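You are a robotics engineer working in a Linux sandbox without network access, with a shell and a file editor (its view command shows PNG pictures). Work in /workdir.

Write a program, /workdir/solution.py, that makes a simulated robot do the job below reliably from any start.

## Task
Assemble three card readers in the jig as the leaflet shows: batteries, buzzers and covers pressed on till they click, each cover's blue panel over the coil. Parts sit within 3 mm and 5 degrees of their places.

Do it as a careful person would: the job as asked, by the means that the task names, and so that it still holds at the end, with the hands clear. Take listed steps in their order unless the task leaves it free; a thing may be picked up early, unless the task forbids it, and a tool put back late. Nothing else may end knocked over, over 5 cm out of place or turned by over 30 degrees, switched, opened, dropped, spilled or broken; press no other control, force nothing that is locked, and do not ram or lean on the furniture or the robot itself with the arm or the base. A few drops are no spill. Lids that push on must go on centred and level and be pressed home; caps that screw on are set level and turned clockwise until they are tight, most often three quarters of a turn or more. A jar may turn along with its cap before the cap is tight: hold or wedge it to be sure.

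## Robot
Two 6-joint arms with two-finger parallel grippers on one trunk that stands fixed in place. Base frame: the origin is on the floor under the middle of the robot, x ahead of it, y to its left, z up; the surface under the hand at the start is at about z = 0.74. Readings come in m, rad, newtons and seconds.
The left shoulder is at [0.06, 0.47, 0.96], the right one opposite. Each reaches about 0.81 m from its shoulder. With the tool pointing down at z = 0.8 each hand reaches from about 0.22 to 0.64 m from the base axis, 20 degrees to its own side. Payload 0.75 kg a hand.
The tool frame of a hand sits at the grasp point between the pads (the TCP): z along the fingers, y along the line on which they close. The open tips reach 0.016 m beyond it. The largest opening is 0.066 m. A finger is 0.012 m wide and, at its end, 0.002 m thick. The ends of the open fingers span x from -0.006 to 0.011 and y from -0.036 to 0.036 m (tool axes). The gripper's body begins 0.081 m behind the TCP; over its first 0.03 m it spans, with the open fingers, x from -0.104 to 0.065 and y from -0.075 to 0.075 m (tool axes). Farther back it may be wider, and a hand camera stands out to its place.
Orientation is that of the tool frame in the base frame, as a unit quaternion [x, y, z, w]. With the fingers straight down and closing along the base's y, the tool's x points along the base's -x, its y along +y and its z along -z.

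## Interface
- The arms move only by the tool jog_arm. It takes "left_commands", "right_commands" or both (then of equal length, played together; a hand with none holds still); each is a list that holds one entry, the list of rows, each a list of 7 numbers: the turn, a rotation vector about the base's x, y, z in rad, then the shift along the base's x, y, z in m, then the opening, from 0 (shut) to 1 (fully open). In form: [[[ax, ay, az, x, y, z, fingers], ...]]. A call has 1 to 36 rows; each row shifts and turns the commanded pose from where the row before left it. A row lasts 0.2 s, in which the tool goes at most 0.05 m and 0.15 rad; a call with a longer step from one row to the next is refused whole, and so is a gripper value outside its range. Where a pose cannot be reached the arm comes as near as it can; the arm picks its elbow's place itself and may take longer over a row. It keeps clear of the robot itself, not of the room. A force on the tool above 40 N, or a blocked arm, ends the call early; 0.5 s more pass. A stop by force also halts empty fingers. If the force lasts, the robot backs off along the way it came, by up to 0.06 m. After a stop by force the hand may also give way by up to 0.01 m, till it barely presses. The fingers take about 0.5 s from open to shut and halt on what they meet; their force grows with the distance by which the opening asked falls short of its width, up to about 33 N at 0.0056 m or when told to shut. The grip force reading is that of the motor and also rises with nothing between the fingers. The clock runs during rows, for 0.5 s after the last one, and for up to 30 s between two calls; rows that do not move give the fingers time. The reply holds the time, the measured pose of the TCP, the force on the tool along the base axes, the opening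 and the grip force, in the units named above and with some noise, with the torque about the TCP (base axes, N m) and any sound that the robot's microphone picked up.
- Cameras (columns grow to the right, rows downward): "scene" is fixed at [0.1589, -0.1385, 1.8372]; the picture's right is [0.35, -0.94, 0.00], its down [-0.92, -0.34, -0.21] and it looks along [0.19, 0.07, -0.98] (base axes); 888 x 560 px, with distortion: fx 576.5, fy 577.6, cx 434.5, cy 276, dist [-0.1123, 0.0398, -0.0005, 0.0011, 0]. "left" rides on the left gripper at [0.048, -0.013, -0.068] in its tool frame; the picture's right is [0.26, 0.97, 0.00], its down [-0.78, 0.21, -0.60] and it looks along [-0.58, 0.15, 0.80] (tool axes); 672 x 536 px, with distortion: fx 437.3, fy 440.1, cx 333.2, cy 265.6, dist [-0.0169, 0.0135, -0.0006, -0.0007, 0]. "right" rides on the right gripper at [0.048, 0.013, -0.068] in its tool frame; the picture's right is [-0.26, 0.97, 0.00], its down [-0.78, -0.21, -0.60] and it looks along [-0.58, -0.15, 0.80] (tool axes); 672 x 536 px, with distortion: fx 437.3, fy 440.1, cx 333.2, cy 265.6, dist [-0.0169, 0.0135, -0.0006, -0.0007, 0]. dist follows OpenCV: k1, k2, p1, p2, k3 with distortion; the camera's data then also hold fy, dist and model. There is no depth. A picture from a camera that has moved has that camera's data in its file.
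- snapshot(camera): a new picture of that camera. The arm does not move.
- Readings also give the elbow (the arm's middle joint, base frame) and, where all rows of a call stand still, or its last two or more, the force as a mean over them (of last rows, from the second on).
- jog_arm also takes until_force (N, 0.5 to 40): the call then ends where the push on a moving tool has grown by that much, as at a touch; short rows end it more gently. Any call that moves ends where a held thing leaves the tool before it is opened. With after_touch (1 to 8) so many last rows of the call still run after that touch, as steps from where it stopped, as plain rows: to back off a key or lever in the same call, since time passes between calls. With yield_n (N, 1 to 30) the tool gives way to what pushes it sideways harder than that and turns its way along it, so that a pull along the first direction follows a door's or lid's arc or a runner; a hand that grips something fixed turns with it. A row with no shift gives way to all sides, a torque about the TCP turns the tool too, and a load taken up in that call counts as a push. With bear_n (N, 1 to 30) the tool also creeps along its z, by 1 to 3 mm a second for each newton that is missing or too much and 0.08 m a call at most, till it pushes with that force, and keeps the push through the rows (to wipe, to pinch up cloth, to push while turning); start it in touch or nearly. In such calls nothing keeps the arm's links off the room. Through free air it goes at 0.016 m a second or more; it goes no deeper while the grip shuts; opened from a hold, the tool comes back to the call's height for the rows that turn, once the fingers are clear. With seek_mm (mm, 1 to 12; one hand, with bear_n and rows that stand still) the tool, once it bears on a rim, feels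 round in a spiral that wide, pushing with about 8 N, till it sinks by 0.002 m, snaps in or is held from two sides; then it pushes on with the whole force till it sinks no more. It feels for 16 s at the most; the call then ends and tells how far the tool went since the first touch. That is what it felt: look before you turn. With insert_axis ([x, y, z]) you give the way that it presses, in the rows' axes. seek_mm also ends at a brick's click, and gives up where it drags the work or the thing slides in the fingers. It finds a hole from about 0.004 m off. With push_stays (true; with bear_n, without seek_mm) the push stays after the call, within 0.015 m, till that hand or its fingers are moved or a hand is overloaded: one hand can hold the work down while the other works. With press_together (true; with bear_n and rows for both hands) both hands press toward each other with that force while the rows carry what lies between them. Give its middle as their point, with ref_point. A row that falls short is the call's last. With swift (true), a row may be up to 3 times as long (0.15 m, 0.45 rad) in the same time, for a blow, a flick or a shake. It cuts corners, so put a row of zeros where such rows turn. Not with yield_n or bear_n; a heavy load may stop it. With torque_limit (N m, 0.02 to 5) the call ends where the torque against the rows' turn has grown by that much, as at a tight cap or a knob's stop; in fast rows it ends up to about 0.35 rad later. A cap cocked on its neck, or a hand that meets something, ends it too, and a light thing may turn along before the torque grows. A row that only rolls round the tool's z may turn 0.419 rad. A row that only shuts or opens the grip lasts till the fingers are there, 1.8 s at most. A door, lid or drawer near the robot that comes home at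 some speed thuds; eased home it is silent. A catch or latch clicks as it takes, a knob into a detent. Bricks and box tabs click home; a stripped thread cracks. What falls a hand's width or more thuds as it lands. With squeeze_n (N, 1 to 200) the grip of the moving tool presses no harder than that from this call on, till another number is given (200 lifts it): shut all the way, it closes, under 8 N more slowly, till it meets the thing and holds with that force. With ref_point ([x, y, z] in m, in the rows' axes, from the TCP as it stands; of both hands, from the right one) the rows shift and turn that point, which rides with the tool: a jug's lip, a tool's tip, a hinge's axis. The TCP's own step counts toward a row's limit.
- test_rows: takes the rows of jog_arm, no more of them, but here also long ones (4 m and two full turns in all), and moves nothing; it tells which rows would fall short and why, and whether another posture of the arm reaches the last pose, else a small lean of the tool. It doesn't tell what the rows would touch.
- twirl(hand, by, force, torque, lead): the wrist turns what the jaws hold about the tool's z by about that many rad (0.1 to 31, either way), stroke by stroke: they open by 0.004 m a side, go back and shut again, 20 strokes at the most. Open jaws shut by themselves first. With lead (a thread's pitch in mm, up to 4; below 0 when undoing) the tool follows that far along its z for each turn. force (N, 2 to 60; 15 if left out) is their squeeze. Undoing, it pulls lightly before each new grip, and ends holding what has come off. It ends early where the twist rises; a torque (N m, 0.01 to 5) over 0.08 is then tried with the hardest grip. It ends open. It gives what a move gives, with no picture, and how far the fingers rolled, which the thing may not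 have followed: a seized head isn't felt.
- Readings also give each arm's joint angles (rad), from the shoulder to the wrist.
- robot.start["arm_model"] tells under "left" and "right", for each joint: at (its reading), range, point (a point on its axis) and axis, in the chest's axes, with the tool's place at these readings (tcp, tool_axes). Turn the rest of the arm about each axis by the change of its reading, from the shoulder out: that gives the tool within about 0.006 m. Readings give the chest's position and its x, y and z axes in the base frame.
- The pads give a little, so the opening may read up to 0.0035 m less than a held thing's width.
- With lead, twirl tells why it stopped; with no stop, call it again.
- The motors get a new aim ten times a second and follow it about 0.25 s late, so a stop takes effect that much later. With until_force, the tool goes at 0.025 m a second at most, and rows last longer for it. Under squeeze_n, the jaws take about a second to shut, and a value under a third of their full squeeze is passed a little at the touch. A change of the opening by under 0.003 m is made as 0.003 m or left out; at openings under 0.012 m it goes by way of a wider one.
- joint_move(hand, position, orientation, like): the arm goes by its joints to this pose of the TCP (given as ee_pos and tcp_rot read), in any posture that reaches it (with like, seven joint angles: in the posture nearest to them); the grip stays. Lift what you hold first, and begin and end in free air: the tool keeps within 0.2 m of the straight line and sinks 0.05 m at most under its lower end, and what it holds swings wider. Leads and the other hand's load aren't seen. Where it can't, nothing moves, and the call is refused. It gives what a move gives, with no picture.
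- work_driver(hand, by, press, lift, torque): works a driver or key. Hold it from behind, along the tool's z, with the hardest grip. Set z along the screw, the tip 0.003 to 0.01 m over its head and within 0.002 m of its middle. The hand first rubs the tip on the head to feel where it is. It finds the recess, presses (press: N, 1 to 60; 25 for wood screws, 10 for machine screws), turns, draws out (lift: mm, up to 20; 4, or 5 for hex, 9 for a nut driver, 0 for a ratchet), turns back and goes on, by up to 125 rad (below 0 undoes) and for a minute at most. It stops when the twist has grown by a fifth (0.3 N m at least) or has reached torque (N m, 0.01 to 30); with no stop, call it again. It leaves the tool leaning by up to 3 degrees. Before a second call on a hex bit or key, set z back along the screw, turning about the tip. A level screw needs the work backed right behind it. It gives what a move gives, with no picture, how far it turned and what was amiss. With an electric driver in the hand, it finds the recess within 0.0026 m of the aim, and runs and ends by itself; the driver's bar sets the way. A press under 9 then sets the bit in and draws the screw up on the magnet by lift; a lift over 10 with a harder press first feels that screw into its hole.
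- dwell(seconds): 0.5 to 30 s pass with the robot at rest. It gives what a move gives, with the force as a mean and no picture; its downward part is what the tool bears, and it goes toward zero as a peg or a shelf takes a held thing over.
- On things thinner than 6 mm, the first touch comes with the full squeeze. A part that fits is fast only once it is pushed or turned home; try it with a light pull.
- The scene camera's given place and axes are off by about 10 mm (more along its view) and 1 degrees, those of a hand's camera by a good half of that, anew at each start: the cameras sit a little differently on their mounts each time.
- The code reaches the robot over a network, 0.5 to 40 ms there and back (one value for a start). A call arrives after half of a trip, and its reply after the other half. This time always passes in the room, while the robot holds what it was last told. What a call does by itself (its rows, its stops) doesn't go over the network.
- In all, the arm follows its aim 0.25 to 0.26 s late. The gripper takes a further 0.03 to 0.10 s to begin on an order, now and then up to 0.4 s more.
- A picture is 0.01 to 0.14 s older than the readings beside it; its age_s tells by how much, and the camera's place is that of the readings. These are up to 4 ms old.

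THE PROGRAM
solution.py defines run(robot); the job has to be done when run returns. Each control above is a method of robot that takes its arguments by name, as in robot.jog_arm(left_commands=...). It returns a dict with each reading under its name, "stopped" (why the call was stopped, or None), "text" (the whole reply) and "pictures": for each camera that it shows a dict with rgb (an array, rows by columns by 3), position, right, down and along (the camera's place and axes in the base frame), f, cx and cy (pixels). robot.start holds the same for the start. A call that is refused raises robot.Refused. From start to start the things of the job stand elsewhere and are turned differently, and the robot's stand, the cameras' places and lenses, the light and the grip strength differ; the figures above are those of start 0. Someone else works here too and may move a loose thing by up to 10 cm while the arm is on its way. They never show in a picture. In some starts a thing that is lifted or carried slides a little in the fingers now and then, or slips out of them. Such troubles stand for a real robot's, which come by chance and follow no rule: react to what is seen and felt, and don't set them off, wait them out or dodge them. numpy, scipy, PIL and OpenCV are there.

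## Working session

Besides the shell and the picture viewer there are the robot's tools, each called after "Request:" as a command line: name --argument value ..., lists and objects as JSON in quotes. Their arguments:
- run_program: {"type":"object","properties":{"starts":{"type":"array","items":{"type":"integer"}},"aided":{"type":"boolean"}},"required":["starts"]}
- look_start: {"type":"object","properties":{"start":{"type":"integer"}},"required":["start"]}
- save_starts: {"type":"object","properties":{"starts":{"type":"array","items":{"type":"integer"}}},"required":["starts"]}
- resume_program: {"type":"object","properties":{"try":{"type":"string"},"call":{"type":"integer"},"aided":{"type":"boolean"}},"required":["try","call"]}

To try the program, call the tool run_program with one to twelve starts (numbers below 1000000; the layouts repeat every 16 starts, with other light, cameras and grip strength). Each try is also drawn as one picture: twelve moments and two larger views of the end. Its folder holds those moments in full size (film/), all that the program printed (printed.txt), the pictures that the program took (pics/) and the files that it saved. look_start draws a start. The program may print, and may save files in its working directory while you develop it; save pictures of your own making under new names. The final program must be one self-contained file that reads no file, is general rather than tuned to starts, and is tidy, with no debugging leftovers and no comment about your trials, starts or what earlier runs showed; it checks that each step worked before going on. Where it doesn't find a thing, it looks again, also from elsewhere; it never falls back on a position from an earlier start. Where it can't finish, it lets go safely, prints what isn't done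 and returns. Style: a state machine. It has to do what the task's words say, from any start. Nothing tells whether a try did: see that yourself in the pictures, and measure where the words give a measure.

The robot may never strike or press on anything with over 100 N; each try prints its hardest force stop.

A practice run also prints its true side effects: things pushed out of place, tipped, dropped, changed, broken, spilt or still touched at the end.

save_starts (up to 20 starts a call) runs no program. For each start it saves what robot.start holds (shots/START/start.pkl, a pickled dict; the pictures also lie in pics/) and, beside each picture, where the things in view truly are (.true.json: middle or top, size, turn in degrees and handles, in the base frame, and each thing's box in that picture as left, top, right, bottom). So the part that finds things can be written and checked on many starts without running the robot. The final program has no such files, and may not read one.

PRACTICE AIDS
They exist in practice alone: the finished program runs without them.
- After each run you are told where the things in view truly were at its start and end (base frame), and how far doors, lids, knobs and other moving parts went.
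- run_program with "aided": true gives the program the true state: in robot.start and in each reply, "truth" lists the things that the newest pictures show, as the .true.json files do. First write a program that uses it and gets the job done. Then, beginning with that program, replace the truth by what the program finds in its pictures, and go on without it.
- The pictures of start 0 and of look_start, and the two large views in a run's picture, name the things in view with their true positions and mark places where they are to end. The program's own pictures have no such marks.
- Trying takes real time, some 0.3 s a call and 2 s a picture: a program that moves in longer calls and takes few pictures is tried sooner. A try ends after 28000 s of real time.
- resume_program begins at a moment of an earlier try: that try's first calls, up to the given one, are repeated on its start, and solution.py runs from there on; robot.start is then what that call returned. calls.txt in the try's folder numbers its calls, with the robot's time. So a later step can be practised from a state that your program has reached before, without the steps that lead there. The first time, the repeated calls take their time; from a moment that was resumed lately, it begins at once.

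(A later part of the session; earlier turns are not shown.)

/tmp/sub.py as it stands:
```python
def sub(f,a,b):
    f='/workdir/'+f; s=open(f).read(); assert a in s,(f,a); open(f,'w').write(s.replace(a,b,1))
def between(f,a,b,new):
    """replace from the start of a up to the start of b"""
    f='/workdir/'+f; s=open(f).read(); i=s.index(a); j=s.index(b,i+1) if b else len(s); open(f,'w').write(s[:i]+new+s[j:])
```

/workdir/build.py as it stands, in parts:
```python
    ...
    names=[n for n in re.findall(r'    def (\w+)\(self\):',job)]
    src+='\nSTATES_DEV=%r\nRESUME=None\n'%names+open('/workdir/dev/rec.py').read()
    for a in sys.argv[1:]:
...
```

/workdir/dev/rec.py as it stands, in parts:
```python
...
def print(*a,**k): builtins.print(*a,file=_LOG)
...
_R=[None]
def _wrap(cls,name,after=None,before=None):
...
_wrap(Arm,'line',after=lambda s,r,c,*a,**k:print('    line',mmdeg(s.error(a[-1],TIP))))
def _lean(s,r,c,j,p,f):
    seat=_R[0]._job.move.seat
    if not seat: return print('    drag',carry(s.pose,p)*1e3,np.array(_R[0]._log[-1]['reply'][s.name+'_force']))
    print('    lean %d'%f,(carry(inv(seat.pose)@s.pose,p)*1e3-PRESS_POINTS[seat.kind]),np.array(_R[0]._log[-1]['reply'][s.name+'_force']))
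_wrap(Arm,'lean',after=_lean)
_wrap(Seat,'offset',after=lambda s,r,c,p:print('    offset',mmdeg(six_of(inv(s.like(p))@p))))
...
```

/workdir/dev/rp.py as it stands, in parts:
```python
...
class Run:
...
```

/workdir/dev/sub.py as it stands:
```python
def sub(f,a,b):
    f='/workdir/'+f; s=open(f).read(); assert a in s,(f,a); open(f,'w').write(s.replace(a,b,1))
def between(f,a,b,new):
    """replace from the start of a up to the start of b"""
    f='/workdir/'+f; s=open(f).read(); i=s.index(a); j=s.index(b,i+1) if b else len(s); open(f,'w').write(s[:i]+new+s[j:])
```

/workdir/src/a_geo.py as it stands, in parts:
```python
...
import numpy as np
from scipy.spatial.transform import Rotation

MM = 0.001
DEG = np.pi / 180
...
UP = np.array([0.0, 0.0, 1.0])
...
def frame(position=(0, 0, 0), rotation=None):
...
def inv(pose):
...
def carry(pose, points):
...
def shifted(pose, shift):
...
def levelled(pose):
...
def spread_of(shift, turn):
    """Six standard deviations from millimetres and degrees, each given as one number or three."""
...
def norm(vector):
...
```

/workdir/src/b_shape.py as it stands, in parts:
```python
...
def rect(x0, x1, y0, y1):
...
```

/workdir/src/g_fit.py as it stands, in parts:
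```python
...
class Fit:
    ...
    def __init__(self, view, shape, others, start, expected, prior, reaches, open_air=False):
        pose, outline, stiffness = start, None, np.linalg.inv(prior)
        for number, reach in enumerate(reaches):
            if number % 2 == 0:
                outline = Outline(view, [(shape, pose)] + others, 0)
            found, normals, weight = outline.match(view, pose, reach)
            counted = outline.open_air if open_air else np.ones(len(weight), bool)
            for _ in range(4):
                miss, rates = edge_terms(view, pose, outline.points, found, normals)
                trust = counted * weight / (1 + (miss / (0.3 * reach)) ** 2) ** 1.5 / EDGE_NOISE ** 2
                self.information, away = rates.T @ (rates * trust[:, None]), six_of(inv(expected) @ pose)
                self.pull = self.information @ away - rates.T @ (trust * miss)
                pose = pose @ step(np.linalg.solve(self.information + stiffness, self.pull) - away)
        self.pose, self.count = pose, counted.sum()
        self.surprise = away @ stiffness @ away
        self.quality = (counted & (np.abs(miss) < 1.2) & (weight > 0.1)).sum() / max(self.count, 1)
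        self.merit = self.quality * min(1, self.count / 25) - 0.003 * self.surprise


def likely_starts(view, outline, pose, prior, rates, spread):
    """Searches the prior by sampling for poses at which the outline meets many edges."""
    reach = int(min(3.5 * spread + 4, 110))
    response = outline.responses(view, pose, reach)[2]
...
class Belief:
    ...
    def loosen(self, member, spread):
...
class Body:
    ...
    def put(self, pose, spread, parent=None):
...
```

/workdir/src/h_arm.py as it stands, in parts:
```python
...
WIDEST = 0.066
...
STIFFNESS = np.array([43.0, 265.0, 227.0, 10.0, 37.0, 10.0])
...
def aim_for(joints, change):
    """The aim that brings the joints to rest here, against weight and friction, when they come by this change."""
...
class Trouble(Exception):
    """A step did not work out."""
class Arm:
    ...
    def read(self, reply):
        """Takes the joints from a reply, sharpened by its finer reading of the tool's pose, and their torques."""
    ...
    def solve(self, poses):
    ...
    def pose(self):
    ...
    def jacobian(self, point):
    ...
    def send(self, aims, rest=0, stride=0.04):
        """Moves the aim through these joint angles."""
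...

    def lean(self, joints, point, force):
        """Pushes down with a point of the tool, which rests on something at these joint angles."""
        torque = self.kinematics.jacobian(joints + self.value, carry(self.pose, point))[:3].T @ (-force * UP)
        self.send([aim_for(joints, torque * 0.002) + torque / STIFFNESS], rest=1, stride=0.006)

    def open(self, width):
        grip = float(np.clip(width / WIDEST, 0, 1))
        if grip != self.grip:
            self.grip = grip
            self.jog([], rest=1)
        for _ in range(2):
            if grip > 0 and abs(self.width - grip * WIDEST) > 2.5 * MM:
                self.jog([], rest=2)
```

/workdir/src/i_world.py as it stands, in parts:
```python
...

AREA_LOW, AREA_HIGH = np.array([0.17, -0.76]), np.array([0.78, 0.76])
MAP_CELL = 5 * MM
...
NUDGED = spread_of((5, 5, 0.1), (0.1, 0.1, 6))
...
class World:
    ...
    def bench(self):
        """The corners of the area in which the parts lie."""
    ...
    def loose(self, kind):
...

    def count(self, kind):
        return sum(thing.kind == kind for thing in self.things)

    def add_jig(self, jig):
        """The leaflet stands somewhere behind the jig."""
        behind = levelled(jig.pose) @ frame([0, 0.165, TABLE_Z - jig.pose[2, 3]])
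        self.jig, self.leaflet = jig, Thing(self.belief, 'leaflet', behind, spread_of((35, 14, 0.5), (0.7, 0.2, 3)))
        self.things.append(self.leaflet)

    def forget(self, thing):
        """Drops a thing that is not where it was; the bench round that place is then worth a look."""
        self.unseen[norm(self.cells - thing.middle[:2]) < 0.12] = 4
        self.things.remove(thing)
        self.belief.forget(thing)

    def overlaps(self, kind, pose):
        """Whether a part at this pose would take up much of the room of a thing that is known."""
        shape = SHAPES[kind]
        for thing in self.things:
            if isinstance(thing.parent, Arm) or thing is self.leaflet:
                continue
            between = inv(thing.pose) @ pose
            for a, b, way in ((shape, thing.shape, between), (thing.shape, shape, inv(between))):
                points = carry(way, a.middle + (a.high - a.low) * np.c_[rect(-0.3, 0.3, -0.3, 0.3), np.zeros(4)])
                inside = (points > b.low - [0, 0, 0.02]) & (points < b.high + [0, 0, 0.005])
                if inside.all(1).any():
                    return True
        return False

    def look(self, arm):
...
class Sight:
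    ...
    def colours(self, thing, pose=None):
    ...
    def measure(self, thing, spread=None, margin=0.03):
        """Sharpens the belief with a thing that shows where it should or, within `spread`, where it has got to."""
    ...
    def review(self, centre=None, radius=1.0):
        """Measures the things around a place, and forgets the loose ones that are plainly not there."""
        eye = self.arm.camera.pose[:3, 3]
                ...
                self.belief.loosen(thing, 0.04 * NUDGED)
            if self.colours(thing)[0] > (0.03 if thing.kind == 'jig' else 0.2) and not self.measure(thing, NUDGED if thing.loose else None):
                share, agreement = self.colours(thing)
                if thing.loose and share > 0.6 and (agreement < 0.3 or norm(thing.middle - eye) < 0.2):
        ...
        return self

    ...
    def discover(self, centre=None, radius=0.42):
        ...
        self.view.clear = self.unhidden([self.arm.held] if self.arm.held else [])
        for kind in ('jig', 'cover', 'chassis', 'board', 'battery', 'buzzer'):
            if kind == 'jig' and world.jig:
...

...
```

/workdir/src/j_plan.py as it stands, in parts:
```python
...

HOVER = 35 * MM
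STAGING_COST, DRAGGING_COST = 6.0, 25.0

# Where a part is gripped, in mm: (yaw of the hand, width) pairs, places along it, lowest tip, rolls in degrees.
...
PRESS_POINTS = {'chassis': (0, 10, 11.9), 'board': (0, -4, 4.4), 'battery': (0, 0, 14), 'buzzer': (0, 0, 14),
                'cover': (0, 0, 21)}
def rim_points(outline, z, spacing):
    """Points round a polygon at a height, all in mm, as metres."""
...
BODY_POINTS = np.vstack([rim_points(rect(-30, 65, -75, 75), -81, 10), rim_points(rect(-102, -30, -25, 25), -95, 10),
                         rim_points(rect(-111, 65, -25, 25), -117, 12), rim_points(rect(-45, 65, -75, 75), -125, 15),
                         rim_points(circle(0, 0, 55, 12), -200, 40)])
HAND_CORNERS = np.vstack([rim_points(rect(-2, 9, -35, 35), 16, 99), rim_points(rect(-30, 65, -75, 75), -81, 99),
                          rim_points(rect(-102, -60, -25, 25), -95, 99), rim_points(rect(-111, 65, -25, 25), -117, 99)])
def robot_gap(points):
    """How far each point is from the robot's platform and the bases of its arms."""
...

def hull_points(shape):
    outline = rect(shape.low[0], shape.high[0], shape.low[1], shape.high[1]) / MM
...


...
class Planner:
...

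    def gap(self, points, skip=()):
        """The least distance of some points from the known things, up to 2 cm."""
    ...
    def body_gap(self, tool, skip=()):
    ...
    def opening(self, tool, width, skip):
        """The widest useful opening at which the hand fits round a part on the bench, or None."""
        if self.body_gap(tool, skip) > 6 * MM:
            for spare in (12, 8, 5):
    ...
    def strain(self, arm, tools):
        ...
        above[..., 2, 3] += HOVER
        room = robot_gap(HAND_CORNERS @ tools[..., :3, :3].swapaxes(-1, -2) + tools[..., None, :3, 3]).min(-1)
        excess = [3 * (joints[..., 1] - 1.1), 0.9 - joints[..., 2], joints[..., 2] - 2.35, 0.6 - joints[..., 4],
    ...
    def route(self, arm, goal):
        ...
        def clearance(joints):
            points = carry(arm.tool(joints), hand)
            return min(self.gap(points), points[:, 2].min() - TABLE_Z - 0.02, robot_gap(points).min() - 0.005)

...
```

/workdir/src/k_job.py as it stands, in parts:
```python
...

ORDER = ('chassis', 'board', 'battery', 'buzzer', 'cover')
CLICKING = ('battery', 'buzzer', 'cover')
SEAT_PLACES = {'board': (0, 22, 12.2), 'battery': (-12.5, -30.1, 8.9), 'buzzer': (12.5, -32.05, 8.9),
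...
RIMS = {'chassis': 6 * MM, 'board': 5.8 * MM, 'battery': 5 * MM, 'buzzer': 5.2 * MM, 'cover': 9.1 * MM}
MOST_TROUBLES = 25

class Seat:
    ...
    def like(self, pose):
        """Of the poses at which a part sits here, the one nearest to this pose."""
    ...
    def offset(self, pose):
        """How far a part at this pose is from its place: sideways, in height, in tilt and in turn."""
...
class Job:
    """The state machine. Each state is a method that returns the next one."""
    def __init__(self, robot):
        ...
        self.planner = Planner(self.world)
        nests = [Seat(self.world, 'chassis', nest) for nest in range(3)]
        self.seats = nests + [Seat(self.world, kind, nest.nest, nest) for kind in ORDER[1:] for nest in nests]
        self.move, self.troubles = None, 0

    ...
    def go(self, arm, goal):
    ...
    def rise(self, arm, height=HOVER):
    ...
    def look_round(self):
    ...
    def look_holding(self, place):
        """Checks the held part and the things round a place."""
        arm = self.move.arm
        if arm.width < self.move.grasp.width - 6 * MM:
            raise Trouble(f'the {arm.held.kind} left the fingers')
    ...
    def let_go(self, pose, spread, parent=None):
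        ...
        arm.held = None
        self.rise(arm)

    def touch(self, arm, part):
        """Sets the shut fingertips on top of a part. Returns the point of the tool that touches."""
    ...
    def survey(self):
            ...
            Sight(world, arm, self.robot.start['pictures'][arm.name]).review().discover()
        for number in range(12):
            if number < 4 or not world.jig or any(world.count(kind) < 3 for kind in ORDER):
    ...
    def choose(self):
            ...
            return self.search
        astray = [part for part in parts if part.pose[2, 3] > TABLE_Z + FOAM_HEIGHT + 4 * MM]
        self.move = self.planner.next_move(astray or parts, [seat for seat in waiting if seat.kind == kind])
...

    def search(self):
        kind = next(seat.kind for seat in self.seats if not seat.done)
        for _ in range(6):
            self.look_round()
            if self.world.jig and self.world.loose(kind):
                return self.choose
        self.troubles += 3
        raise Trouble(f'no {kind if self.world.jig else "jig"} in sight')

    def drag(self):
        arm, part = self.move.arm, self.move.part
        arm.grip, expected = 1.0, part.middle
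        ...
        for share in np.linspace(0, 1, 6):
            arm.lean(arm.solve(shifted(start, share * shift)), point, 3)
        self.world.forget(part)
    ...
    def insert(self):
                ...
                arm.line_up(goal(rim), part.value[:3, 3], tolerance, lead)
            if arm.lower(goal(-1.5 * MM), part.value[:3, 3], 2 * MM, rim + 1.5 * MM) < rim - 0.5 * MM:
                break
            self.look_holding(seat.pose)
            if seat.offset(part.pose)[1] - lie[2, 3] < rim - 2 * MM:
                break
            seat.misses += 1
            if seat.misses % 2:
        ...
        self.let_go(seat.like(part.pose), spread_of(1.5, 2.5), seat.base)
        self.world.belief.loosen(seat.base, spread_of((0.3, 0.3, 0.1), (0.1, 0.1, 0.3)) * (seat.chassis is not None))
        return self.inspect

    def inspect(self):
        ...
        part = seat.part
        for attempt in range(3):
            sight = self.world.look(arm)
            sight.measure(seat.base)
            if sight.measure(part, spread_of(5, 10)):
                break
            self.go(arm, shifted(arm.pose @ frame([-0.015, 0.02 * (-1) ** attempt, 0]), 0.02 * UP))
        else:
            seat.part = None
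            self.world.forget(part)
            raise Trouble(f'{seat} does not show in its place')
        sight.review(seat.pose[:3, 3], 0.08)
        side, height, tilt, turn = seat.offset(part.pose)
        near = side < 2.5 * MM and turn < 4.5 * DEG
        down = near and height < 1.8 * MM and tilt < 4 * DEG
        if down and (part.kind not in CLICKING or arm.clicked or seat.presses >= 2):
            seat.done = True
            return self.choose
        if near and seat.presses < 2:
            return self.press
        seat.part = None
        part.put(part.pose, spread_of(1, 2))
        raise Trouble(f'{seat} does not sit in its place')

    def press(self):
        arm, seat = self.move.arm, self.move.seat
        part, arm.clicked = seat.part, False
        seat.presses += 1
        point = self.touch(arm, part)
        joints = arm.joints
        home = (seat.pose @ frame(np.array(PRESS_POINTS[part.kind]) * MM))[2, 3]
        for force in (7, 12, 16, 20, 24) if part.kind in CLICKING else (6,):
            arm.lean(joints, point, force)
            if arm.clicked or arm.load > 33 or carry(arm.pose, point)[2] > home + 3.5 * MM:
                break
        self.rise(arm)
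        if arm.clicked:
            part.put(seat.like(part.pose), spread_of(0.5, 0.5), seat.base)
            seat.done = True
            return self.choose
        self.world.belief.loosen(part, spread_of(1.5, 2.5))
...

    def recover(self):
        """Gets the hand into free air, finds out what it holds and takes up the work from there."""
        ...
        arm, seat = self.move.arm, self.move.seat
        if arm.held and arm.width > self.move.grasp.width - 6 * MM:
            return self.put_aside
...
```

View /workdir/v/u7.png

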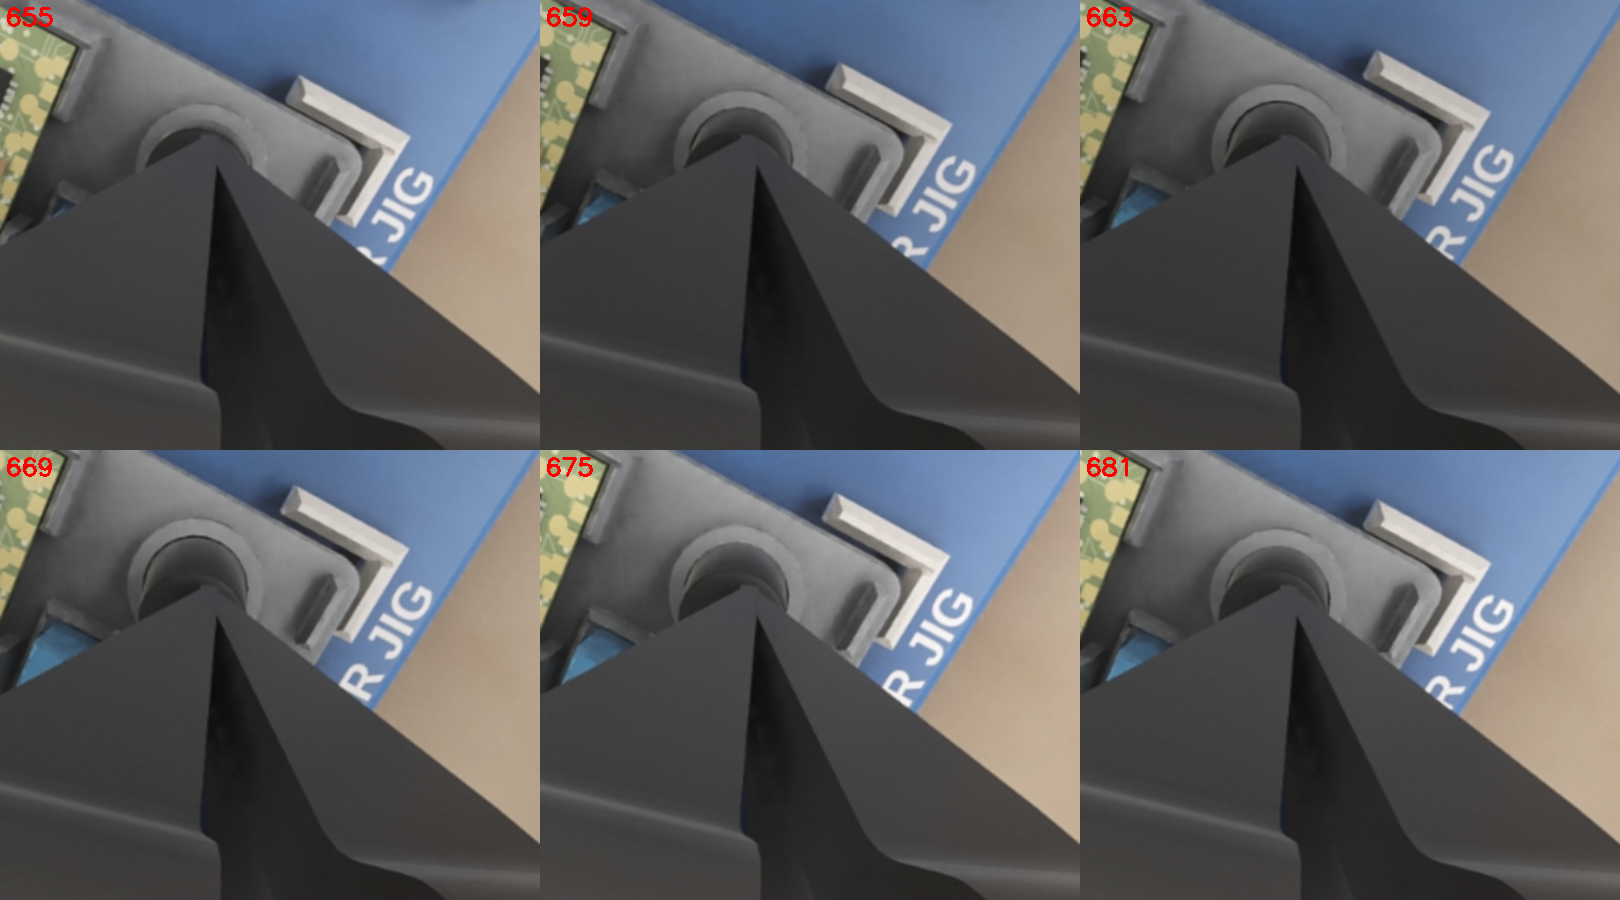

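```bash
cd /workdir; python3 - <<'E'
exec(open('/workdir/dev/sub.py').read())
between('src/h_arm.py',"    def lean(self, joints, point, force):","    def open(self, width):",'''    def lean(self, joints, point, force):
        """Pushes with a point of the tool, which rests on something at these joint angles.

        The shoulder works against its friction; the other joints are left where theirs holds them best."""
        torque = self.kinematics.jacobian(joints + self.value, carry(self.pose, point))[:3].T @ force
        self.send([aim_for(joints, np.eye(6)[1] * torque * 0.002) + torque / STIFFNESS], rest=1, stride=0.006)

    def push_home(self, point, forces):
        """Pushes down harder and harder till a snap is heard, and then eases off.

        A small part tips under a push that drifts, so each drift is met with a force the other way."""
        joints, start, aside = self.joints, carry(self.pose, point), np.zeros(3)
        for force in forces:
            self.lean(joints, point, aside - force * UP)
            drift = carry(self.pose, point) - start
            if self.clicked or self.load > 33 or norm(drift) > 5 * MM:
                break
            aside[:2] = np.clip(aside[:2] - 0.6 * drift[:2] / MM, -3, 3)
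        self.lean(joints, point, np.zeros(3))

''')
sub('src/k_job.py',"arm.lean(arm.solve(shifted(start, share * shift)), point, 3)","arm.lean(arm.solve(shifted(start, share * shift)), point, -3 * UP)")
sub('src/k_job.py',"""< rim - 0.5 * MM:
                break
            self.look_holding(seat.pose)
""","""< rim - 0.5 * MM:
                if part.kind in ('battery', 'buzzer'):
                    arm.push_home(part.value[:3, 3], (7, 11, 14, 17))
                break
            self.look_holding(seat.pose)
""")
between('src/k_job.py',"        joints = arm.joints\n        home =","        self.rise(arm)\n        if arm.clicked","""        if carry(inv(seat.pose) @ arm.pose, point)[2] < PRESS_POINTS[part.kind][2] * MM + 4.5 * MM:
            arm.push_home(point, PRESS_FORCES[part.kind])
""")
sub('src/k_job.py',"MOST_TROUBLES = 25","""PRESS_FORCES = {'chassis': (6,), 'board': (6,), 'battery': (4, 7, 10, 13, 16, 2, 8, 12, 16),
                'buzzer': (4, 7, 10, 13, 16, 2, 8, 12, 16), 'cover': (7, 12, 16, 20, 24)}
MOST_TROUBLES = 25""")
between('dev/rec.py',"def _lean(s,r,c,j,p,f):","_wrap(Arm,'lean'","""def _lean(s,r,c,j,p,f):
    seat=_R[0]._job.move.seat
    if not seat: return print('    drag',carry(s.pose,p)*1e3,np.array(_R[0]._log[-1]['reply'][s.name+'_force']))
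    print('    lean %.0f'%abs(f[2]),(carry(inv(seat.pose)@s.pose,p)*1e3-(0 if s.held else np.array(PRESS_POINTS[seat.kind]))),np.array(_R[0]._log[-1]['reply'][s.name+'_force']),'b%.0f'%s.borne,f[:2]@seat.pose[:2,:2])
""")
E
cat > dev/y1.py <<'E'
def _tr(R,tag):
    rep=R.snapshot(camera=R._job.move.arm.name); c=R._job.move.seat.pose[:2,3]; k=R._job.move.seat.kind
    print('T',tag,[(t['centre'],t['tilt']) for t in rep['truth'] if norm(np.array(t['centre'][:2])-c)<0.04 and k in t['name']])
_wrap(Arm,'lean',after=lambda s,*a:_tr(_R[0],''))
_wrap(Arm,'push_home',before=lambda s,*a:_tr(_R[0],'before'))
def _stop(self): return None
_stop.__name__='choose'; Job.choose=_stop
E
python3 build.py resume=015_start3:646:inspect dev/y1.py
```

```text
built 2246 lines
```

Request:
resume_program --try "015_start3" --call 645 --aided true

```text
start 3: the program ran to its end; ended at 795 s after 28 calls; force stops 0; side effects: none; picture: runs/017_start3/film.png
truly, at the start (base frame, m): reader chassis middle [0.478, 0.229, 0.749], turned -115.0 degrees; reader board middle [0.363, 0.328, 0.756], turned -93.0 degrees; reader chassis middle [0.656, 0.354, 0.749], turned 111.0 degrees; reader board middle [0.361, 0.253, 0.756], turned -91.0 degrees; reader chassis middle [0.489, 0.448, 0.749], turned 119.0 degrees; reader board middle [0.36, 0.166, 0.756], turned -89.0 degrees; battery pack middle [0.292, -0.146, 0.747], turned 101.0 degrees; buzzer middle [0.351, 0.036, 0.747], turned -84.0 degrees; reader cover middle [0.399, -0.167, 0.75], turned 76.0 degrees; battery pack middle [0.39, -0.029, 0.747], turned -112.0 degrees; buzzer middle [0.376, 0.082, 0.747], turned -61.0 degrees; reader cover middle [0.639, -0.299, 0.75], turned 2.0 degrees; battery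 pack middle [0.372, -0.25, 0.747], turned -86.0 degrees; buzzer middle [0.417, -0.349, 0.747], turned -63.0 degrees; reader cover middle [0.478, -0.454, 0.75], turned 109.0 degrees; leaflet middle [0.666, 0.025, 0.887], turned -89.0 degrees
truly, at the end (base frame, m): reader chassis middle [0.507, 0.011, 0.766], turned -90.0 degrees; reader board middle [0.529, -0.08, 0.774], turned -90.0 degrees; reader chassis middle [0.507, -0.081, 0.766], turned -90.0 degrees; reader board middle [0.529, 0.01, 0.774], turned -90.0 degrees; reader chassis middle [0.507, 0.1, 0.766], turned -90.0 degrees; reader board middle [0.529, 0.101, 0.774], turned -90.0 degrees; battery pack middle [0.477, 0.023, 0.774], turned 90.0 degrees; buzzer middle [0.475, 0.088, 0.773], turned -66.0 degrees; reader cover middle [0.399, -0.167, 0.75], turned 76.0 degrees; battery pack middle [0.477, 0.113, 0.774], turned -90.0 degrees; buzzer middle [0.475, -0.002, 0.773], turned 24.0 degrees; reader cover middle [0.639, -0.299, 0.75], turned 2.0 degrees; battery pack middle [0.477, -0.068, 0.774], turned 90.0 degrees; buzzer middle [0.475, -0.093, 0.773], turned -33.0 degrees; reader cover middle [0.478, -0.454, 0.75], turned 109.0 degrees; leaflet middle [0.666, 0.025, 0.887], turned -89.0 degrees
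T  [([0.476, -0.002, 0.774], 9)]
T  [([0.476, -0.003, 0.774], 7)]
T  [([0.476, -0.003, 0.774], 7)]
T  [([0.475, -0.003, 0.774], 10)]
T  [([0.475, -0.003, 0.774], 9)]
T  [([0.476, -0.003, 0.773], 0)]
T  [([0.475, -0.002, 0.773], 0)]
END t=795 calls=673 cpu=3
```

```bash
cd /workdir; ./pl 017_start3 | cut -c1-170; python3 build.py resume=015_start3:628:insert dev/y1.py
```

```text
[#645 0s] INSPECT 
 unseen #646 buzz(480,83)
 look #646 l: chas q0.64 s11, buzz q0.75 s3, jig q0.77 s2, boar q0.88 s2, batt q0.71 s0
 offset [-0.1 -0.4 2.6 -0.0 0.3 0.1]
[#646 0s] PRESS 
 open 0.0 -> 0.0
 line [1.9 -1.5 2.9 -0.4 -0.2 0.2]
 lower 1 h-1.3 [1.8 -1.8 1.3 -0.5 -0.4 0.2]
 line [0.7 -1.7 3.2 -0.2 -0.0 -0.1]
 lower 1 h-1.8 [1.2 -1.9 1.8 -0.3 -0.3 -0.2]
 line [0.9 -1.3 2.8 -0.3 -0.2 -0.1]
 lower 1 h-1.7 [1.3 -1.7 1.7 -0.3 -0.3 -0.0]
 lower 4 h4.2 [0.4 -0.5 -4.1 -0.1 -0.1 -0.1]
T before [([0.476, -0.003, 0.774], 0)]
 lean 4 [-2.3 -0.7 0.8] [-6.0 7.7 8.4] b7 [0.0 0.0]
T [([0.476, -0.002, 0.774], 9)]
 lean 7 [-1.3 -0.9 0.5] [3.7 -2.9 12.0] b9 [1.0 0.4]
T [([0.476, -0.003, 0.774], 7)]
 lean 10 [-1.3 -0.8 0.4] [1.9 -2.4 14.9] b12 [1.4 0.9]
T [([0.476, -0.003, 0.774], 7)]
 lean 13 [-1.8 -1.1 0.5] [-4.7 7.4 16.4] b15 [1.9 1.4]
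T [([0.475, -0.003, 0.774], 10)]
 lean 16 [-1.7 -1.0 0.4] [-6.7 7.7 20.0] b18 [2.6 2.1]
T [([0.475, -0.003, 0.774], 9)]
 #669 None ['heard: snap']
 lean 2 [1.8 2.1 0.9] [-5.2 5.7 4.0] b2 [3.0 2.7]
T [([0.476, -0.003, 0.773], 0)]
 lean 0 [0.9 1.3 0.8] [3.5 -5.9 -0.3] b-3 [0.0 0.0]
T [([0.475, -0.002, 0.773], 0)]
 line [1.5 -2.0 3.5 -0.5 -0.4 0.2]
END t=795 calls=673 cpu=3
built 2246 lines
```

Request:
resume_program --try "015_start3" --call 627 --aided true

```text
start 3: the program ran to its end; ended at 779 s after 26 calls; force stops 0; side effects: none; picture: runs/018_start3/film.png
truly, at the start (base frame, m): reader chassis middle [0.478, 0.229, 0.749], turned -115.0 degrees; reader board middle [0.363, 0.328, 0.756], turned -93.0 degrees; reader chassis middle [0.656, 0.354, 0.749], turned 111.0 degrees; reader board middle [0.361, 0.253, 0.756], turned -91.0 degrees; reader chassis middle [0.489, 0.448, 0.749], turned 119.0 degrees; reader board middle [0.36, 0.166, 0.756], turned -89.0 degrees; battery pack middle [0.292, -0.146, 0.747], turned 101.0 degrees; buzzer middle [0.351, 0.036, 0.747], turned -84.0 degrees; reader cover middle [0.399, -0.167, 0.75], turned 76.0 degrees; battery pack middle [0.39, -0.029, 0.747], turned -112.0 degrees; buzzer middle [0.376, 0.082, 0.747], turned -61.0 degrees; reader cover middle [0.639, -0.299, 0.75], turned 2.0 degrees; battery pack middle [0.372, -0.25, 0.747], turned -86.0 degrees; buzzer middle [0.417, -0.349, 0.747], turned -63.0 degrees; reader cover middle [0.478, -0.454, 0.75], turned 109.0 degrees; leaflet middle [0.666, 0.025, 0.887], turned -89.0 degrees
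truly, at the end (base frame, m): reader chassis middle [0.508, 0.009, 0.766], turned -90.0 degrees; reader board middle [0.529, -0.08, 0.774], turned -90.0 degrees; reader chassis middle [0.507, -0.081, 0.766], turned -90.0 degrees; reader board middle [0.53, 0.009, 0.774], turned -90.0 degrees; reader chassis middle [0.507, 0.1, 0.766], turned -90.0 degrees; reader board middle [0.529, 0.101, 0.774], turned -90.0 degrees; battery pack middle [0.478, 0.022, 0.774], turned 90.0 degrees; buzzer middle [0.475, 0.088, 0.773], turned -66.0 degrees; reader cover middle [0.399, -0.167, 0.75], turned 76.0 degrees; battery pack middle [0.477, 0.113, 0.774], turned -90.0 degrees; buzzer middle [0.476, -0.003, 0.773], turned 24.0 degrees; reader cover middle [0.639, -0.299, 0.75], turned 2.0 degrees; battery pack middle [0.477, -0.068, 0.774], turned 90.0 degrees; buzzer middle [0.475, -0.093, 0.773], turned -33.0 degrees; reader cover middle [0.478, -0.454, 0.75], turned 109.0 degrees; leaflet middle [0.666, 0.025, 0.887], turned -89.0 degrees
T before [([0.476, -0.004, 0.774], 1)]
T  [([0.475, -0.003, 0.774], 1)]
T  [([0.475, -0.003, 0.773], 1)]
T  [([0.476, -0.003, 0.773], 0)]
END t=779 calls=653 cpu=7
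```

```bash
cd /workdir; ./pl 018_start3 | cut -c1-170
```

```text
[#627 0s] INSERT 
 held #628 q0.59 n64 s0 [0.0 0.0 -0.1 -0.0 0.1 0.0]
 look #628 l: buzz q0.59 s0, jig q0.80 s2, chas q0.67 s0, boar q0.84 s2, batt q1.00 s0
 line [-0.1 -1.9 2.7 -0.3 -0.1 -0.1]
 lower 1 h-1.5 [-0.1 -1.8 1.5 -0.3 -0.1 -0.1]
 unseen #632 batt(481,17)
 look #632 l: jig q0.79 s8, chas q0.61 s1, boar q0.81 s1
 line [0.5 -2.5 3.7 -0.6 -0.1 0.0]
 lower 1 h-0.1 [2.0 -0.5 0.1 -0.6 -0.2 -0.1]
 line [0.4 -1.6 2.0 -0.3 -0.1 0.1]
 lower 1 h-0.7 [2.1 0.5 0.7 -0.3 -0.1 0.3]
 lower 7 h1.7 [-0.3 0.6 -1.7 -0.1 0.3 -0.0]
T before [([0.476, -0.004, 0.774], 1)]
 lean 7 [-0.1 0.1 -0.1] [-1.4 1.6 13.0] b11 [0.0 0.0]
T [([0.475, -0.003, 0.774], 1)]
 #647 None ['heard: snap']
 lean 11 [-1.1 0.4 -1.1] [-5.2 4.4 14.8] b13 [0.4 0.1]
T [([0.475, -0.003, 0.773], 1)]
 lean 0 [-0.1 1.0 -1.1] [10.9 -11.2 1.7] b-2 [0.0 0.0]
T [([0.476, -0.003, 0.773], 0)]
 line [0.3 -1.4 -0.1 -0.3 0.1 -0.1]
[#652 779s] INSPECT 
 look #653 l: chas q0.65 s1, buzz q0.76 s0, jig q0.75 s1, boar q0.85 s1, batt q0.61 s0, buzz q0.76 s0
 offset [-0.4 -0.7 0.1 -2.0 2.2 -1.1]
END t=779 calls=653 cpu=7
```

```bash
cd /workdir; export OMP_NUM_THREADS=1 OPENBLAS_NUM_THREADS=1; grep -H -E 'left the fingers|turned in the fingers' runs/*/log.txt; python3 - <<'E'
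exec(open('/workdir/dev/rp.py').read())
R=Run('015_start11')
for n in (113,115,116,117): 
    e=R.by[n]; print(n,e['kind'],len(e['args'].get('left_commands',[[]])[0]),{k:v for k,v in e['reply'].items() if k not in('text','truth','pictures') and not k.startswith(('right','chest'))})
print(R.by[115]['reply']['text'][-200:])
E
./pl 015_start15 | grep -B22 -A12 'turned in the'
```

```text
runs/015_start11/log.txt:set_down: the chassis left the fingers
runs/015_start15/log.txt:insert: the buzzer has turned in the fingers
113 jog_arm 6 {'stopped': None, 't': 150.8, 'left_ee_pos': [0.3333, 0.2062, 0.7953], 'left_tcp_rot': [0.652, 0.758, -0.017, -0.002], 'left_force': [1.5, -0.3, -6.7], 'left_mean force': [0.56, -0.5, -6.07], 'left_torque': [-0.17, -0.21, 0.0], 'left_gripper_width': 0.0526, 'left_grip_force': 32.4, 'left_joint angles': [0.75, 0.405, 0.0, 1.974, 0.047, 0.764, -0.705], 'left_elbow': [0.1871, 0.3521, 1.2119], "left joints allow a turn about the tool's z of": [2.269, -3.665]}
115 jog_arm 8 {'stopped': None, 't': 154.2, 'left_ee_pos': [0.3374, 0.0367, 0.7932], 'left_tcp_rot': [0.692, 0.721, -0.02, -0.009], 'left_force': [-6.0, 8.5, 1.2], 'left_mean force': [-5.78, 8.22, 1.02], 'left_torque': [-0.25, -0.13, 0.0], 'left_gripper_width': 0.0476, 'left_grip_force': 32.5, 'left_joint angles': [0.984, 0.77, 0.0, 1.292, 0.049, 1.091, -0.567], 'left_elbow': [0.199, 0.26, 1.1338], "left joints allow a turn about the tool's z of": [2.443, -3.491]}
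116 jog_arm 4 {'stopped': None, 't': 155.5, 'left_ee_pos': [0.3354, 0.04, 0.8243], 'left_tcp_rot': [0.691, 0.722, -0.017, -0.024], 'left_force': [1.2, -1.7, -6.1], 'left_torque': [-0.25, -0.11, 0.01], 'left_gripper_width': 0.0476, 'left_grip_force': 33.3, 'left_joint angles': [0.984, 0.728, 0.0, 1.257, 0.045, 1.199, -0.56], 'left_elbow': [0.1951, 0.2669, 1.144], "left joints allow a turn about the tool's z of": [2.443, -3.491]}
117 joint_move 0 {'stopped': None, 't': 156.2, 'left_ee_pos': [0.3354, 0.0403, 0.8247], 'left_tcp_rot': [0.691, 0.722, -0.016, -0.025], 'left_force': [-3.6, 4.3, -1.7], 'left_torque': [-0.26, -0.09, 0.05], 'left_gripper_width': 0.0476, 'left_grip_force': 32.9, 'left_joint angles': [0.984, 0.728, 0.0, 1.257, 0.045, 1.203, -0.56], 'left_elbow': [0.1953, 0.2668, 1.1449]}
ght_elbow: [-0.009, -0.471, 1.258]
left joints allow a turn about the tool's z of: [2.443, -3.491]
chest position: [-0.0001, -0.0, 0.96]
chest axes: [[1.0, 0.0, 0.0], [0.0, 1.0, 0.0], [0.0, 0.0, 1.0]]
 line [0.9 1.0 0.6 0.2 -0.1 -0.0]
 lower 1 h-3.1 [1.5 0.6 3.1 0.4 -0.3 -0.1]
 lower 4 h5.3 [0.0 -0.6 -5.3 0.1 -0.0 -0.2]
 lean 7 [-0.3 0.5 0.2] [3.5 2.7 13.1]
 #577 None ['heard: snap']
 lean 12 [0.4 0.1 -0.8] [0.9 0.7 15.4]
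 line [1.6 1.1 0.4 0.1 0.0 0.1]
[#578 683s] APPROACH right buzz(347,-104) pitch -5 -> nest 1 cost 0.3
 look #580 r: buzz q0.95 s1
[#580 685s] GRIP 
 line [2.2 1.1 0.9 0.1 0.1 0.1]
 lower 2 h-1.2 [1.5 2.3 1.2 0.3 -0.1 -0.1]
 line [0.4 0.3 0.7 -0.0 -0.0 0.0]
 lower 1 h-0.4 [0.7 0.5 0.4 0.1 -0.1 -0.0]
 lower 4 h-0.1 [0.8 1.2 0.1 0.1 -0.1 -0.2]
 open 0.0 -> 14.4
 line [-0.6 0.5 0.5 0.2 0.2 0.2]
 held #594 q0.85 n87 s1 [0.1 -0.0 -0.6 0.7 0.6 -0.0]
 look #594 r: buzz q0.85 s1
[#594 698s] BRING 
[#595 702s] INSERT 
 unseen #596 buzz(473,-49)
insert: the buzzer has turned in the fingers
[#596 702s] RECOVER 
[#598 704s] PUT_ASIDE 
[#599 710s] SET_DOWN 
 held #600 q0.81 n90 s0 [0.2 -0.1 -2.5 -0.1 0.3 -0.1]
 look #600 r: buzz q0.81 s0, jig q0.67 s2, buzz q0.84 s2
 line [1.5 -0.0 1.7 -0.1 -0.0 -0.2]
 lower 1 h0.1 [0.7 0.9 -0.1 0.1 -0.1 -0.1]
 lower 3 h0.5 [0.8 1.0 -0.5 0.1 -0.2 -0.1]
 line [0.3 0.4 0.4 0.1 -0.0 0.1]
 look #608 r: jig q0.71 s0, chas q0.71 s0, buzz q0.95 s1, buzz q0.79 s1
[#608 717s] APPROACH right buzz(346,8) pitch -5 -> nest 1 cost 0.3
 look #610 r: buzz q0.85 s0, buzz q0.96 s1
```

```bash
cd /workdir; export OMP_NUM_THREADS=1 OPENBLAS_NUM_THREADS=1; python3 - <<'E'
exec(open('/workdir/dev/sub.py').read())
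# wall
between('src/j_plan.py',"HAND_CORNERS =","def hull_points",'''HAND_CORNERS = np.vstack([rim_points(rect(-2, 9, -35, 35), 16, 99), BODY_POINTS])
HAND_CORNERS = HAND_CORNERS[ConvexHull(HAND_CORNERS).vertices]


''')
sub('src/a_geo.py',"from scipy.spatial.transform","from scipy.spatial import ConvexHull\nfrom scipy.spatial.transform")
sub('src/j_plan.py',"    def gap(self, points, skip=()):",'''    def room(self, points):
        """How far each point is from the robot's platform, the bases of its arms and the wall behind the bench."""
        x, y, z = np.moveaxis(points, -1, 0)
        platform = np.maximum(x - 0.18, z - 0.835)
        bases = np.maximum(np.hypot(x - 0.06, np.abs(y) - 0.47) - 0.13, z - 1)
        wall = JIG_TO_WALL - carry(inv(levelled(self.world.jig.pose)), points)[..., 1] if self.world.jig else 0.65 - x
        return np.minimum(np.minimum(platform, bases), wall)

    def gap(self, points, skip=()):''')
sub('src/j_plan.py',"room = robot_gap(HAND","room = self.room(HAND")
sub('src/j_plan.py',"robot_gap(points).min() - 0.005","self.room(points).min() - 0.005")
sub('src/j_plan.py',"HOVER = 35 * MM\n","HOVER = 35 * MM\nJIG_TO_WALL = 0.238\n")
sub('src/j_plan.py','''        """The widest useful opening at which the hand fits round a part on the bench, or None."""
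        if self.body_gap(tool, skip) > 6 * MM:''','''        """The widest useful opening at which the hand fits round a part on the bench, or None."""
        if self.body_gap(tool, skip) > 6 * MM and self.room(carry(tool, HAND_CORNERS)).min() > 8 * MM:''')
# losses
between('src/i_world.py',"    def forget(self, thing):","    def overlaps",'''    def wonder(self, place, radius):
        """Makes the bench round a place worth a look."""
        near = norm(self.cells - place[:2]) < radius
        self.unseen[near], self.bare[near] = 0.06 / radius ** 2, False

    def forget(self, thing):
        """Drops a thing that is not where it was."""
        self.wonder(thing.middle, 0.12)
        self.things.remove(thing)
        self.belief.forget(thing)

''')
between('src/i_world.py',"    def count(self, kind):","    def add_jig",'''    def missing(self):
        return [kind for kind in ORDER if sum(thing.kind == kind for thing in self.things) < READERS]

''')
sub('src/i_world.py',"AREA_LOW, AREA_HIGH =","READERS = 3\nORDER = ('chassis', 'board', 'battery', 'buzzer', 'cover')\nAREA_LOW, AREA_HIGH =")
sub('src/k_job.py',"ORDER = ('chassis', 'board', 'battery', 'buzzer', 'cover')\n","")
sub('src/i_world.py',"""            if self.colours(thing)[0] > (0.03 if thing.kind == 'jig' else 0.2) and not self.measure(thing, NUDGED if thing.loose else None):
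""","""            enough = self.colours(thing)[0] > (0.2 if thing.kind in ORDER else 0.03)
            if enough and not self.measure(thing, NUDGED if thing.loose else None):
""")
sub('src/i_world.py',"for kind in ('jig', 'cover', 'chassis', 'board', 'battery', 'buzzer'):","for kind in ('jig', 'cover', 'chassis', 'board', 'battery', 'buzzer'):")
between('src/k_job.py',"        for number in range(12):","        astray =",'''        for _ in range(4):
            self.look_round()
        return self.choose

    def choose(self):
        world, waiting = self.world, [seat for seat in self.seats if not seat.done]
        if not waiting or self.troubles >= MOST_TROUBLES:
            return self.finish
        kind = waiting[0].kind
        parts, complete = world.loose(kind), world.jig and not world.missing() and world.leaflet.doubt < 8 * MM
        if complete:
            self.searches = 0
        elif self.searches < MOST_SEARCHES or not parts or not world.jig:
            return self.search
''')
between('src/k_job.py',"    def search(self):","    def drag(self):",'''    def search(self):
        """Looks for a missing thing, or else for an end of the leaflet."""
        world = self.world
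        self.searches += 1
        self.troubles += self.searches > MOST_SEARCHES
        if world.jig and not world.missing():
            world.wonder(carry(world.leaflet.pose, world.leaflet.shape.low * [(-1) ** self.searches, 1, 0]), 0.04)
        self.look_round()
        return self.choose

''')
sub('src/k_job.py',"MOST_TROUBLES = 25","MOST_PRESSES, MOST_SEARCHES, MOST_TROUBLES = 3, 8, 25")
sub('src/k_job.py',"self.move, self.troubles = None, 0","self.move, self.searches, self.troubles = None, 0, 0")
sub('src/k_job.py',"for nest in range(3)]","for nest in range(READERS)]")
sub('src/k_job.py',"        if arm.width < self.move.grasp.width - 6 * MM:","        if arm.width < self.move.grasp.width / 2:")
sub('src/k_job.py',"if arm.held and arm.width > self.move.grasp.width - 6 * MM:","if arm.held and arm.width > self.move.grasp.width / 2:")
sub('src/k_job.py',"""(seat.chassis is not None))
        return self.inspect
""","""(seat.chassis is not None))
        return self.inspect
""")
between('src/k_job.py',"        for attempt in range(3):\n            sight = self.world.look(arm)","    def press(self):",'''        for attempt in range(3):
            sight = self.world.look(arm)
            sight.measure(seat.base)
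            if sight.measure(part, spread_of(5, 10)) or seat.clicked:
                break
            self.go(arm, shifted(arm.pose @ frame([-0.015, 0.02 * (-1) ** attempt, 0]), 0.02 * UP))
        else:
            seat.part = None
            self.world.forget(part)
            raise Trouble(f'{seat} does not show in its place')
        sight.review(seat.pose[:3, 3], 0.08)
        side, height, tilt, turn = seat.offset(part.pose)
        near = side < 2.5 * MM and turn < 4.5 * DEG
        if seat.clicked or part.kind not in CLICKING and near and height < 1.8 * MM and tilt < 4 * DEG:
            seat.done = True
            return self.choose
        if near and seat.presses < MOST_PRESSES:
            return self.press
        seat.part = None
        part.put(part.pose, spread_of(1, 2))
        raise Trouble(f'{seat} does not sit in its place')

''')
between('src/k_job.py',"        part, arm.clicked = seat.part, False\n","    def recover(self):",'''        part, arm.clicked = seat.part, False
        seat.presses += 1
        point = self.touch(arm, part)
        if carry(inv(seat.pose) @ arm.pose, point)[2] < PRESS_POINTS[part.kind][2] * MM + 4.5 * MM:
            arm.push_home(point, PRESS_FORCES[part.kind])
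        self.rise(arm)
        if arm.clicked:
            part.put(seat.like(part.pose), spread_of(0.5, 0.5), seat.base)
        else:
            self.world.belief.loosen(part, spread_of(1.5, 2.5))
        arm.open(WIDEST)
        return self.inspect

''')
s=open('/workdir/src/k_job.py').read()
s=s.replace("or seat.clicked:","or arm.clicked:").replace("if seat.clicked or part.kind not in CLICKING and near and height < 1.8 * MM and tilt < 4 * DEG:","if arm.clicked if part.kind in CLICKING else near and height < 1.8 * MM and tilt < 4 * DEG:")
open('/workdir/src/k_job.py','w').write(s)
E
grep -n "count(" src/*.py dev/p1.py; cat dev/p1.py
```

```text
# offline planner test on the true layouts
exec(open('/workdir/dev/tools.py').read())
class FR:
    def __init__(s,i): s.start=loadstart(i)
def layout(i):
    T={}
    for c in ('scene','left','right'):
        for t in truth(i,c):
            if t['name'] in KIND: T[tuple(t['centre'])]=t
    return list(T.values())
def setup(i):
    j=Job(FR(i)); w=j.world; T=layout(i)
    B=np.array([t['centre'] for t in T if t['name']=='reader board'])
    jx,jy=B[:,0].mean()+0.148,B[:,1].mean()-0.242
    w.jig=Thing(w.belief,'jig',frame([jx,jy,0.74],rot_z(-np.pi/2)),STEADY); w.things.append(w.jig)
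    for t in T: w.things.append(Thing(w.belief,KIND[t['name']],frame([*t['centre'][:2],t['foot_top_z'][0]],rot_z(t['yaw']*DEG)),STEADY))
    t=[t for t in truth(i,'scene') if t['name']=='leaflet'][0]; w.things.append(Thing(w.belief,'leaflet',frame([*t['centre'][:2],0.74],rot_z(t['yaw']*DEG)),spread_of(3,1)))
    x,y=w.cells[...,0],w.cells[...,1]
    w.bare=(x>jx-0.235)&(x<jx+0.2)&(np.abs(y-jy)<0.6)&~((np.abs(x-B[:,0].mean())<0.04)&(np.abs(y-B[:,1].mean())<0.14))
    j.look_round=lambda:None
    return j
if __name__=='__main__':
  for i in [int(a) for a in sys.argv[1:]]:
    j=setup(i); w=j.world; t0=time.time(); out=[]
    for n in range(40):
        try: st=j.choose()
        except Trouble as e:
            out.append('FAIL '+str(e)); s=next(s for s in j.seats if not s.done); p=w.loose(s.kind)[0]; out.append(str(p.pose[:2,3])); s.part,s.done=p,True; p.put(s.pose,STEADY,s.base); continue
        if st==j.finish: break
        m=j.move
        if m.grasp is None: m.part.put(m.spot,STEADY); out.append('[DRAG %.2f,%.2f %.1f]'%(*m.spot[:2,3],m.cost)); continue
        if m.seat: assert j.planner.seat_tool(m.arm,m.seat,m.grasp.held,m.grasp.width,[m.part]) is not None
        pitch=np.degrees(np.arcsin(-m.grasp.held[2,0]))
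        if m.seat: m.seat.part,m.seat.done=m.part,True; m.part.put(m.seat.pose,STEADY,m.seat.base); pt=j.planner.press_tool(m.arm,m.part)[0]; out.append('%s%d%s:%.0f/%.1f/%s'%(m.part.kind[:2],m.seat.nest,m.arm.name[0].upper(),pitch,m.cost,'NOPRESS' if pt is None else '%.0f'%np.degrees(np.arccos(-pt[2,2]))))
        else: m.part.put(m.spot,STEADY); out.append('[%s %s %.0f %.2f,%.2f]'%(m.part.kind[:2],m.arm.name[0].upper(),pitch,*m.spot[:2,3]))
    print(i,'jig',w.jig.pose[:2,3],'%.0fs'%(time.time()-t0),' '.join(out))
```

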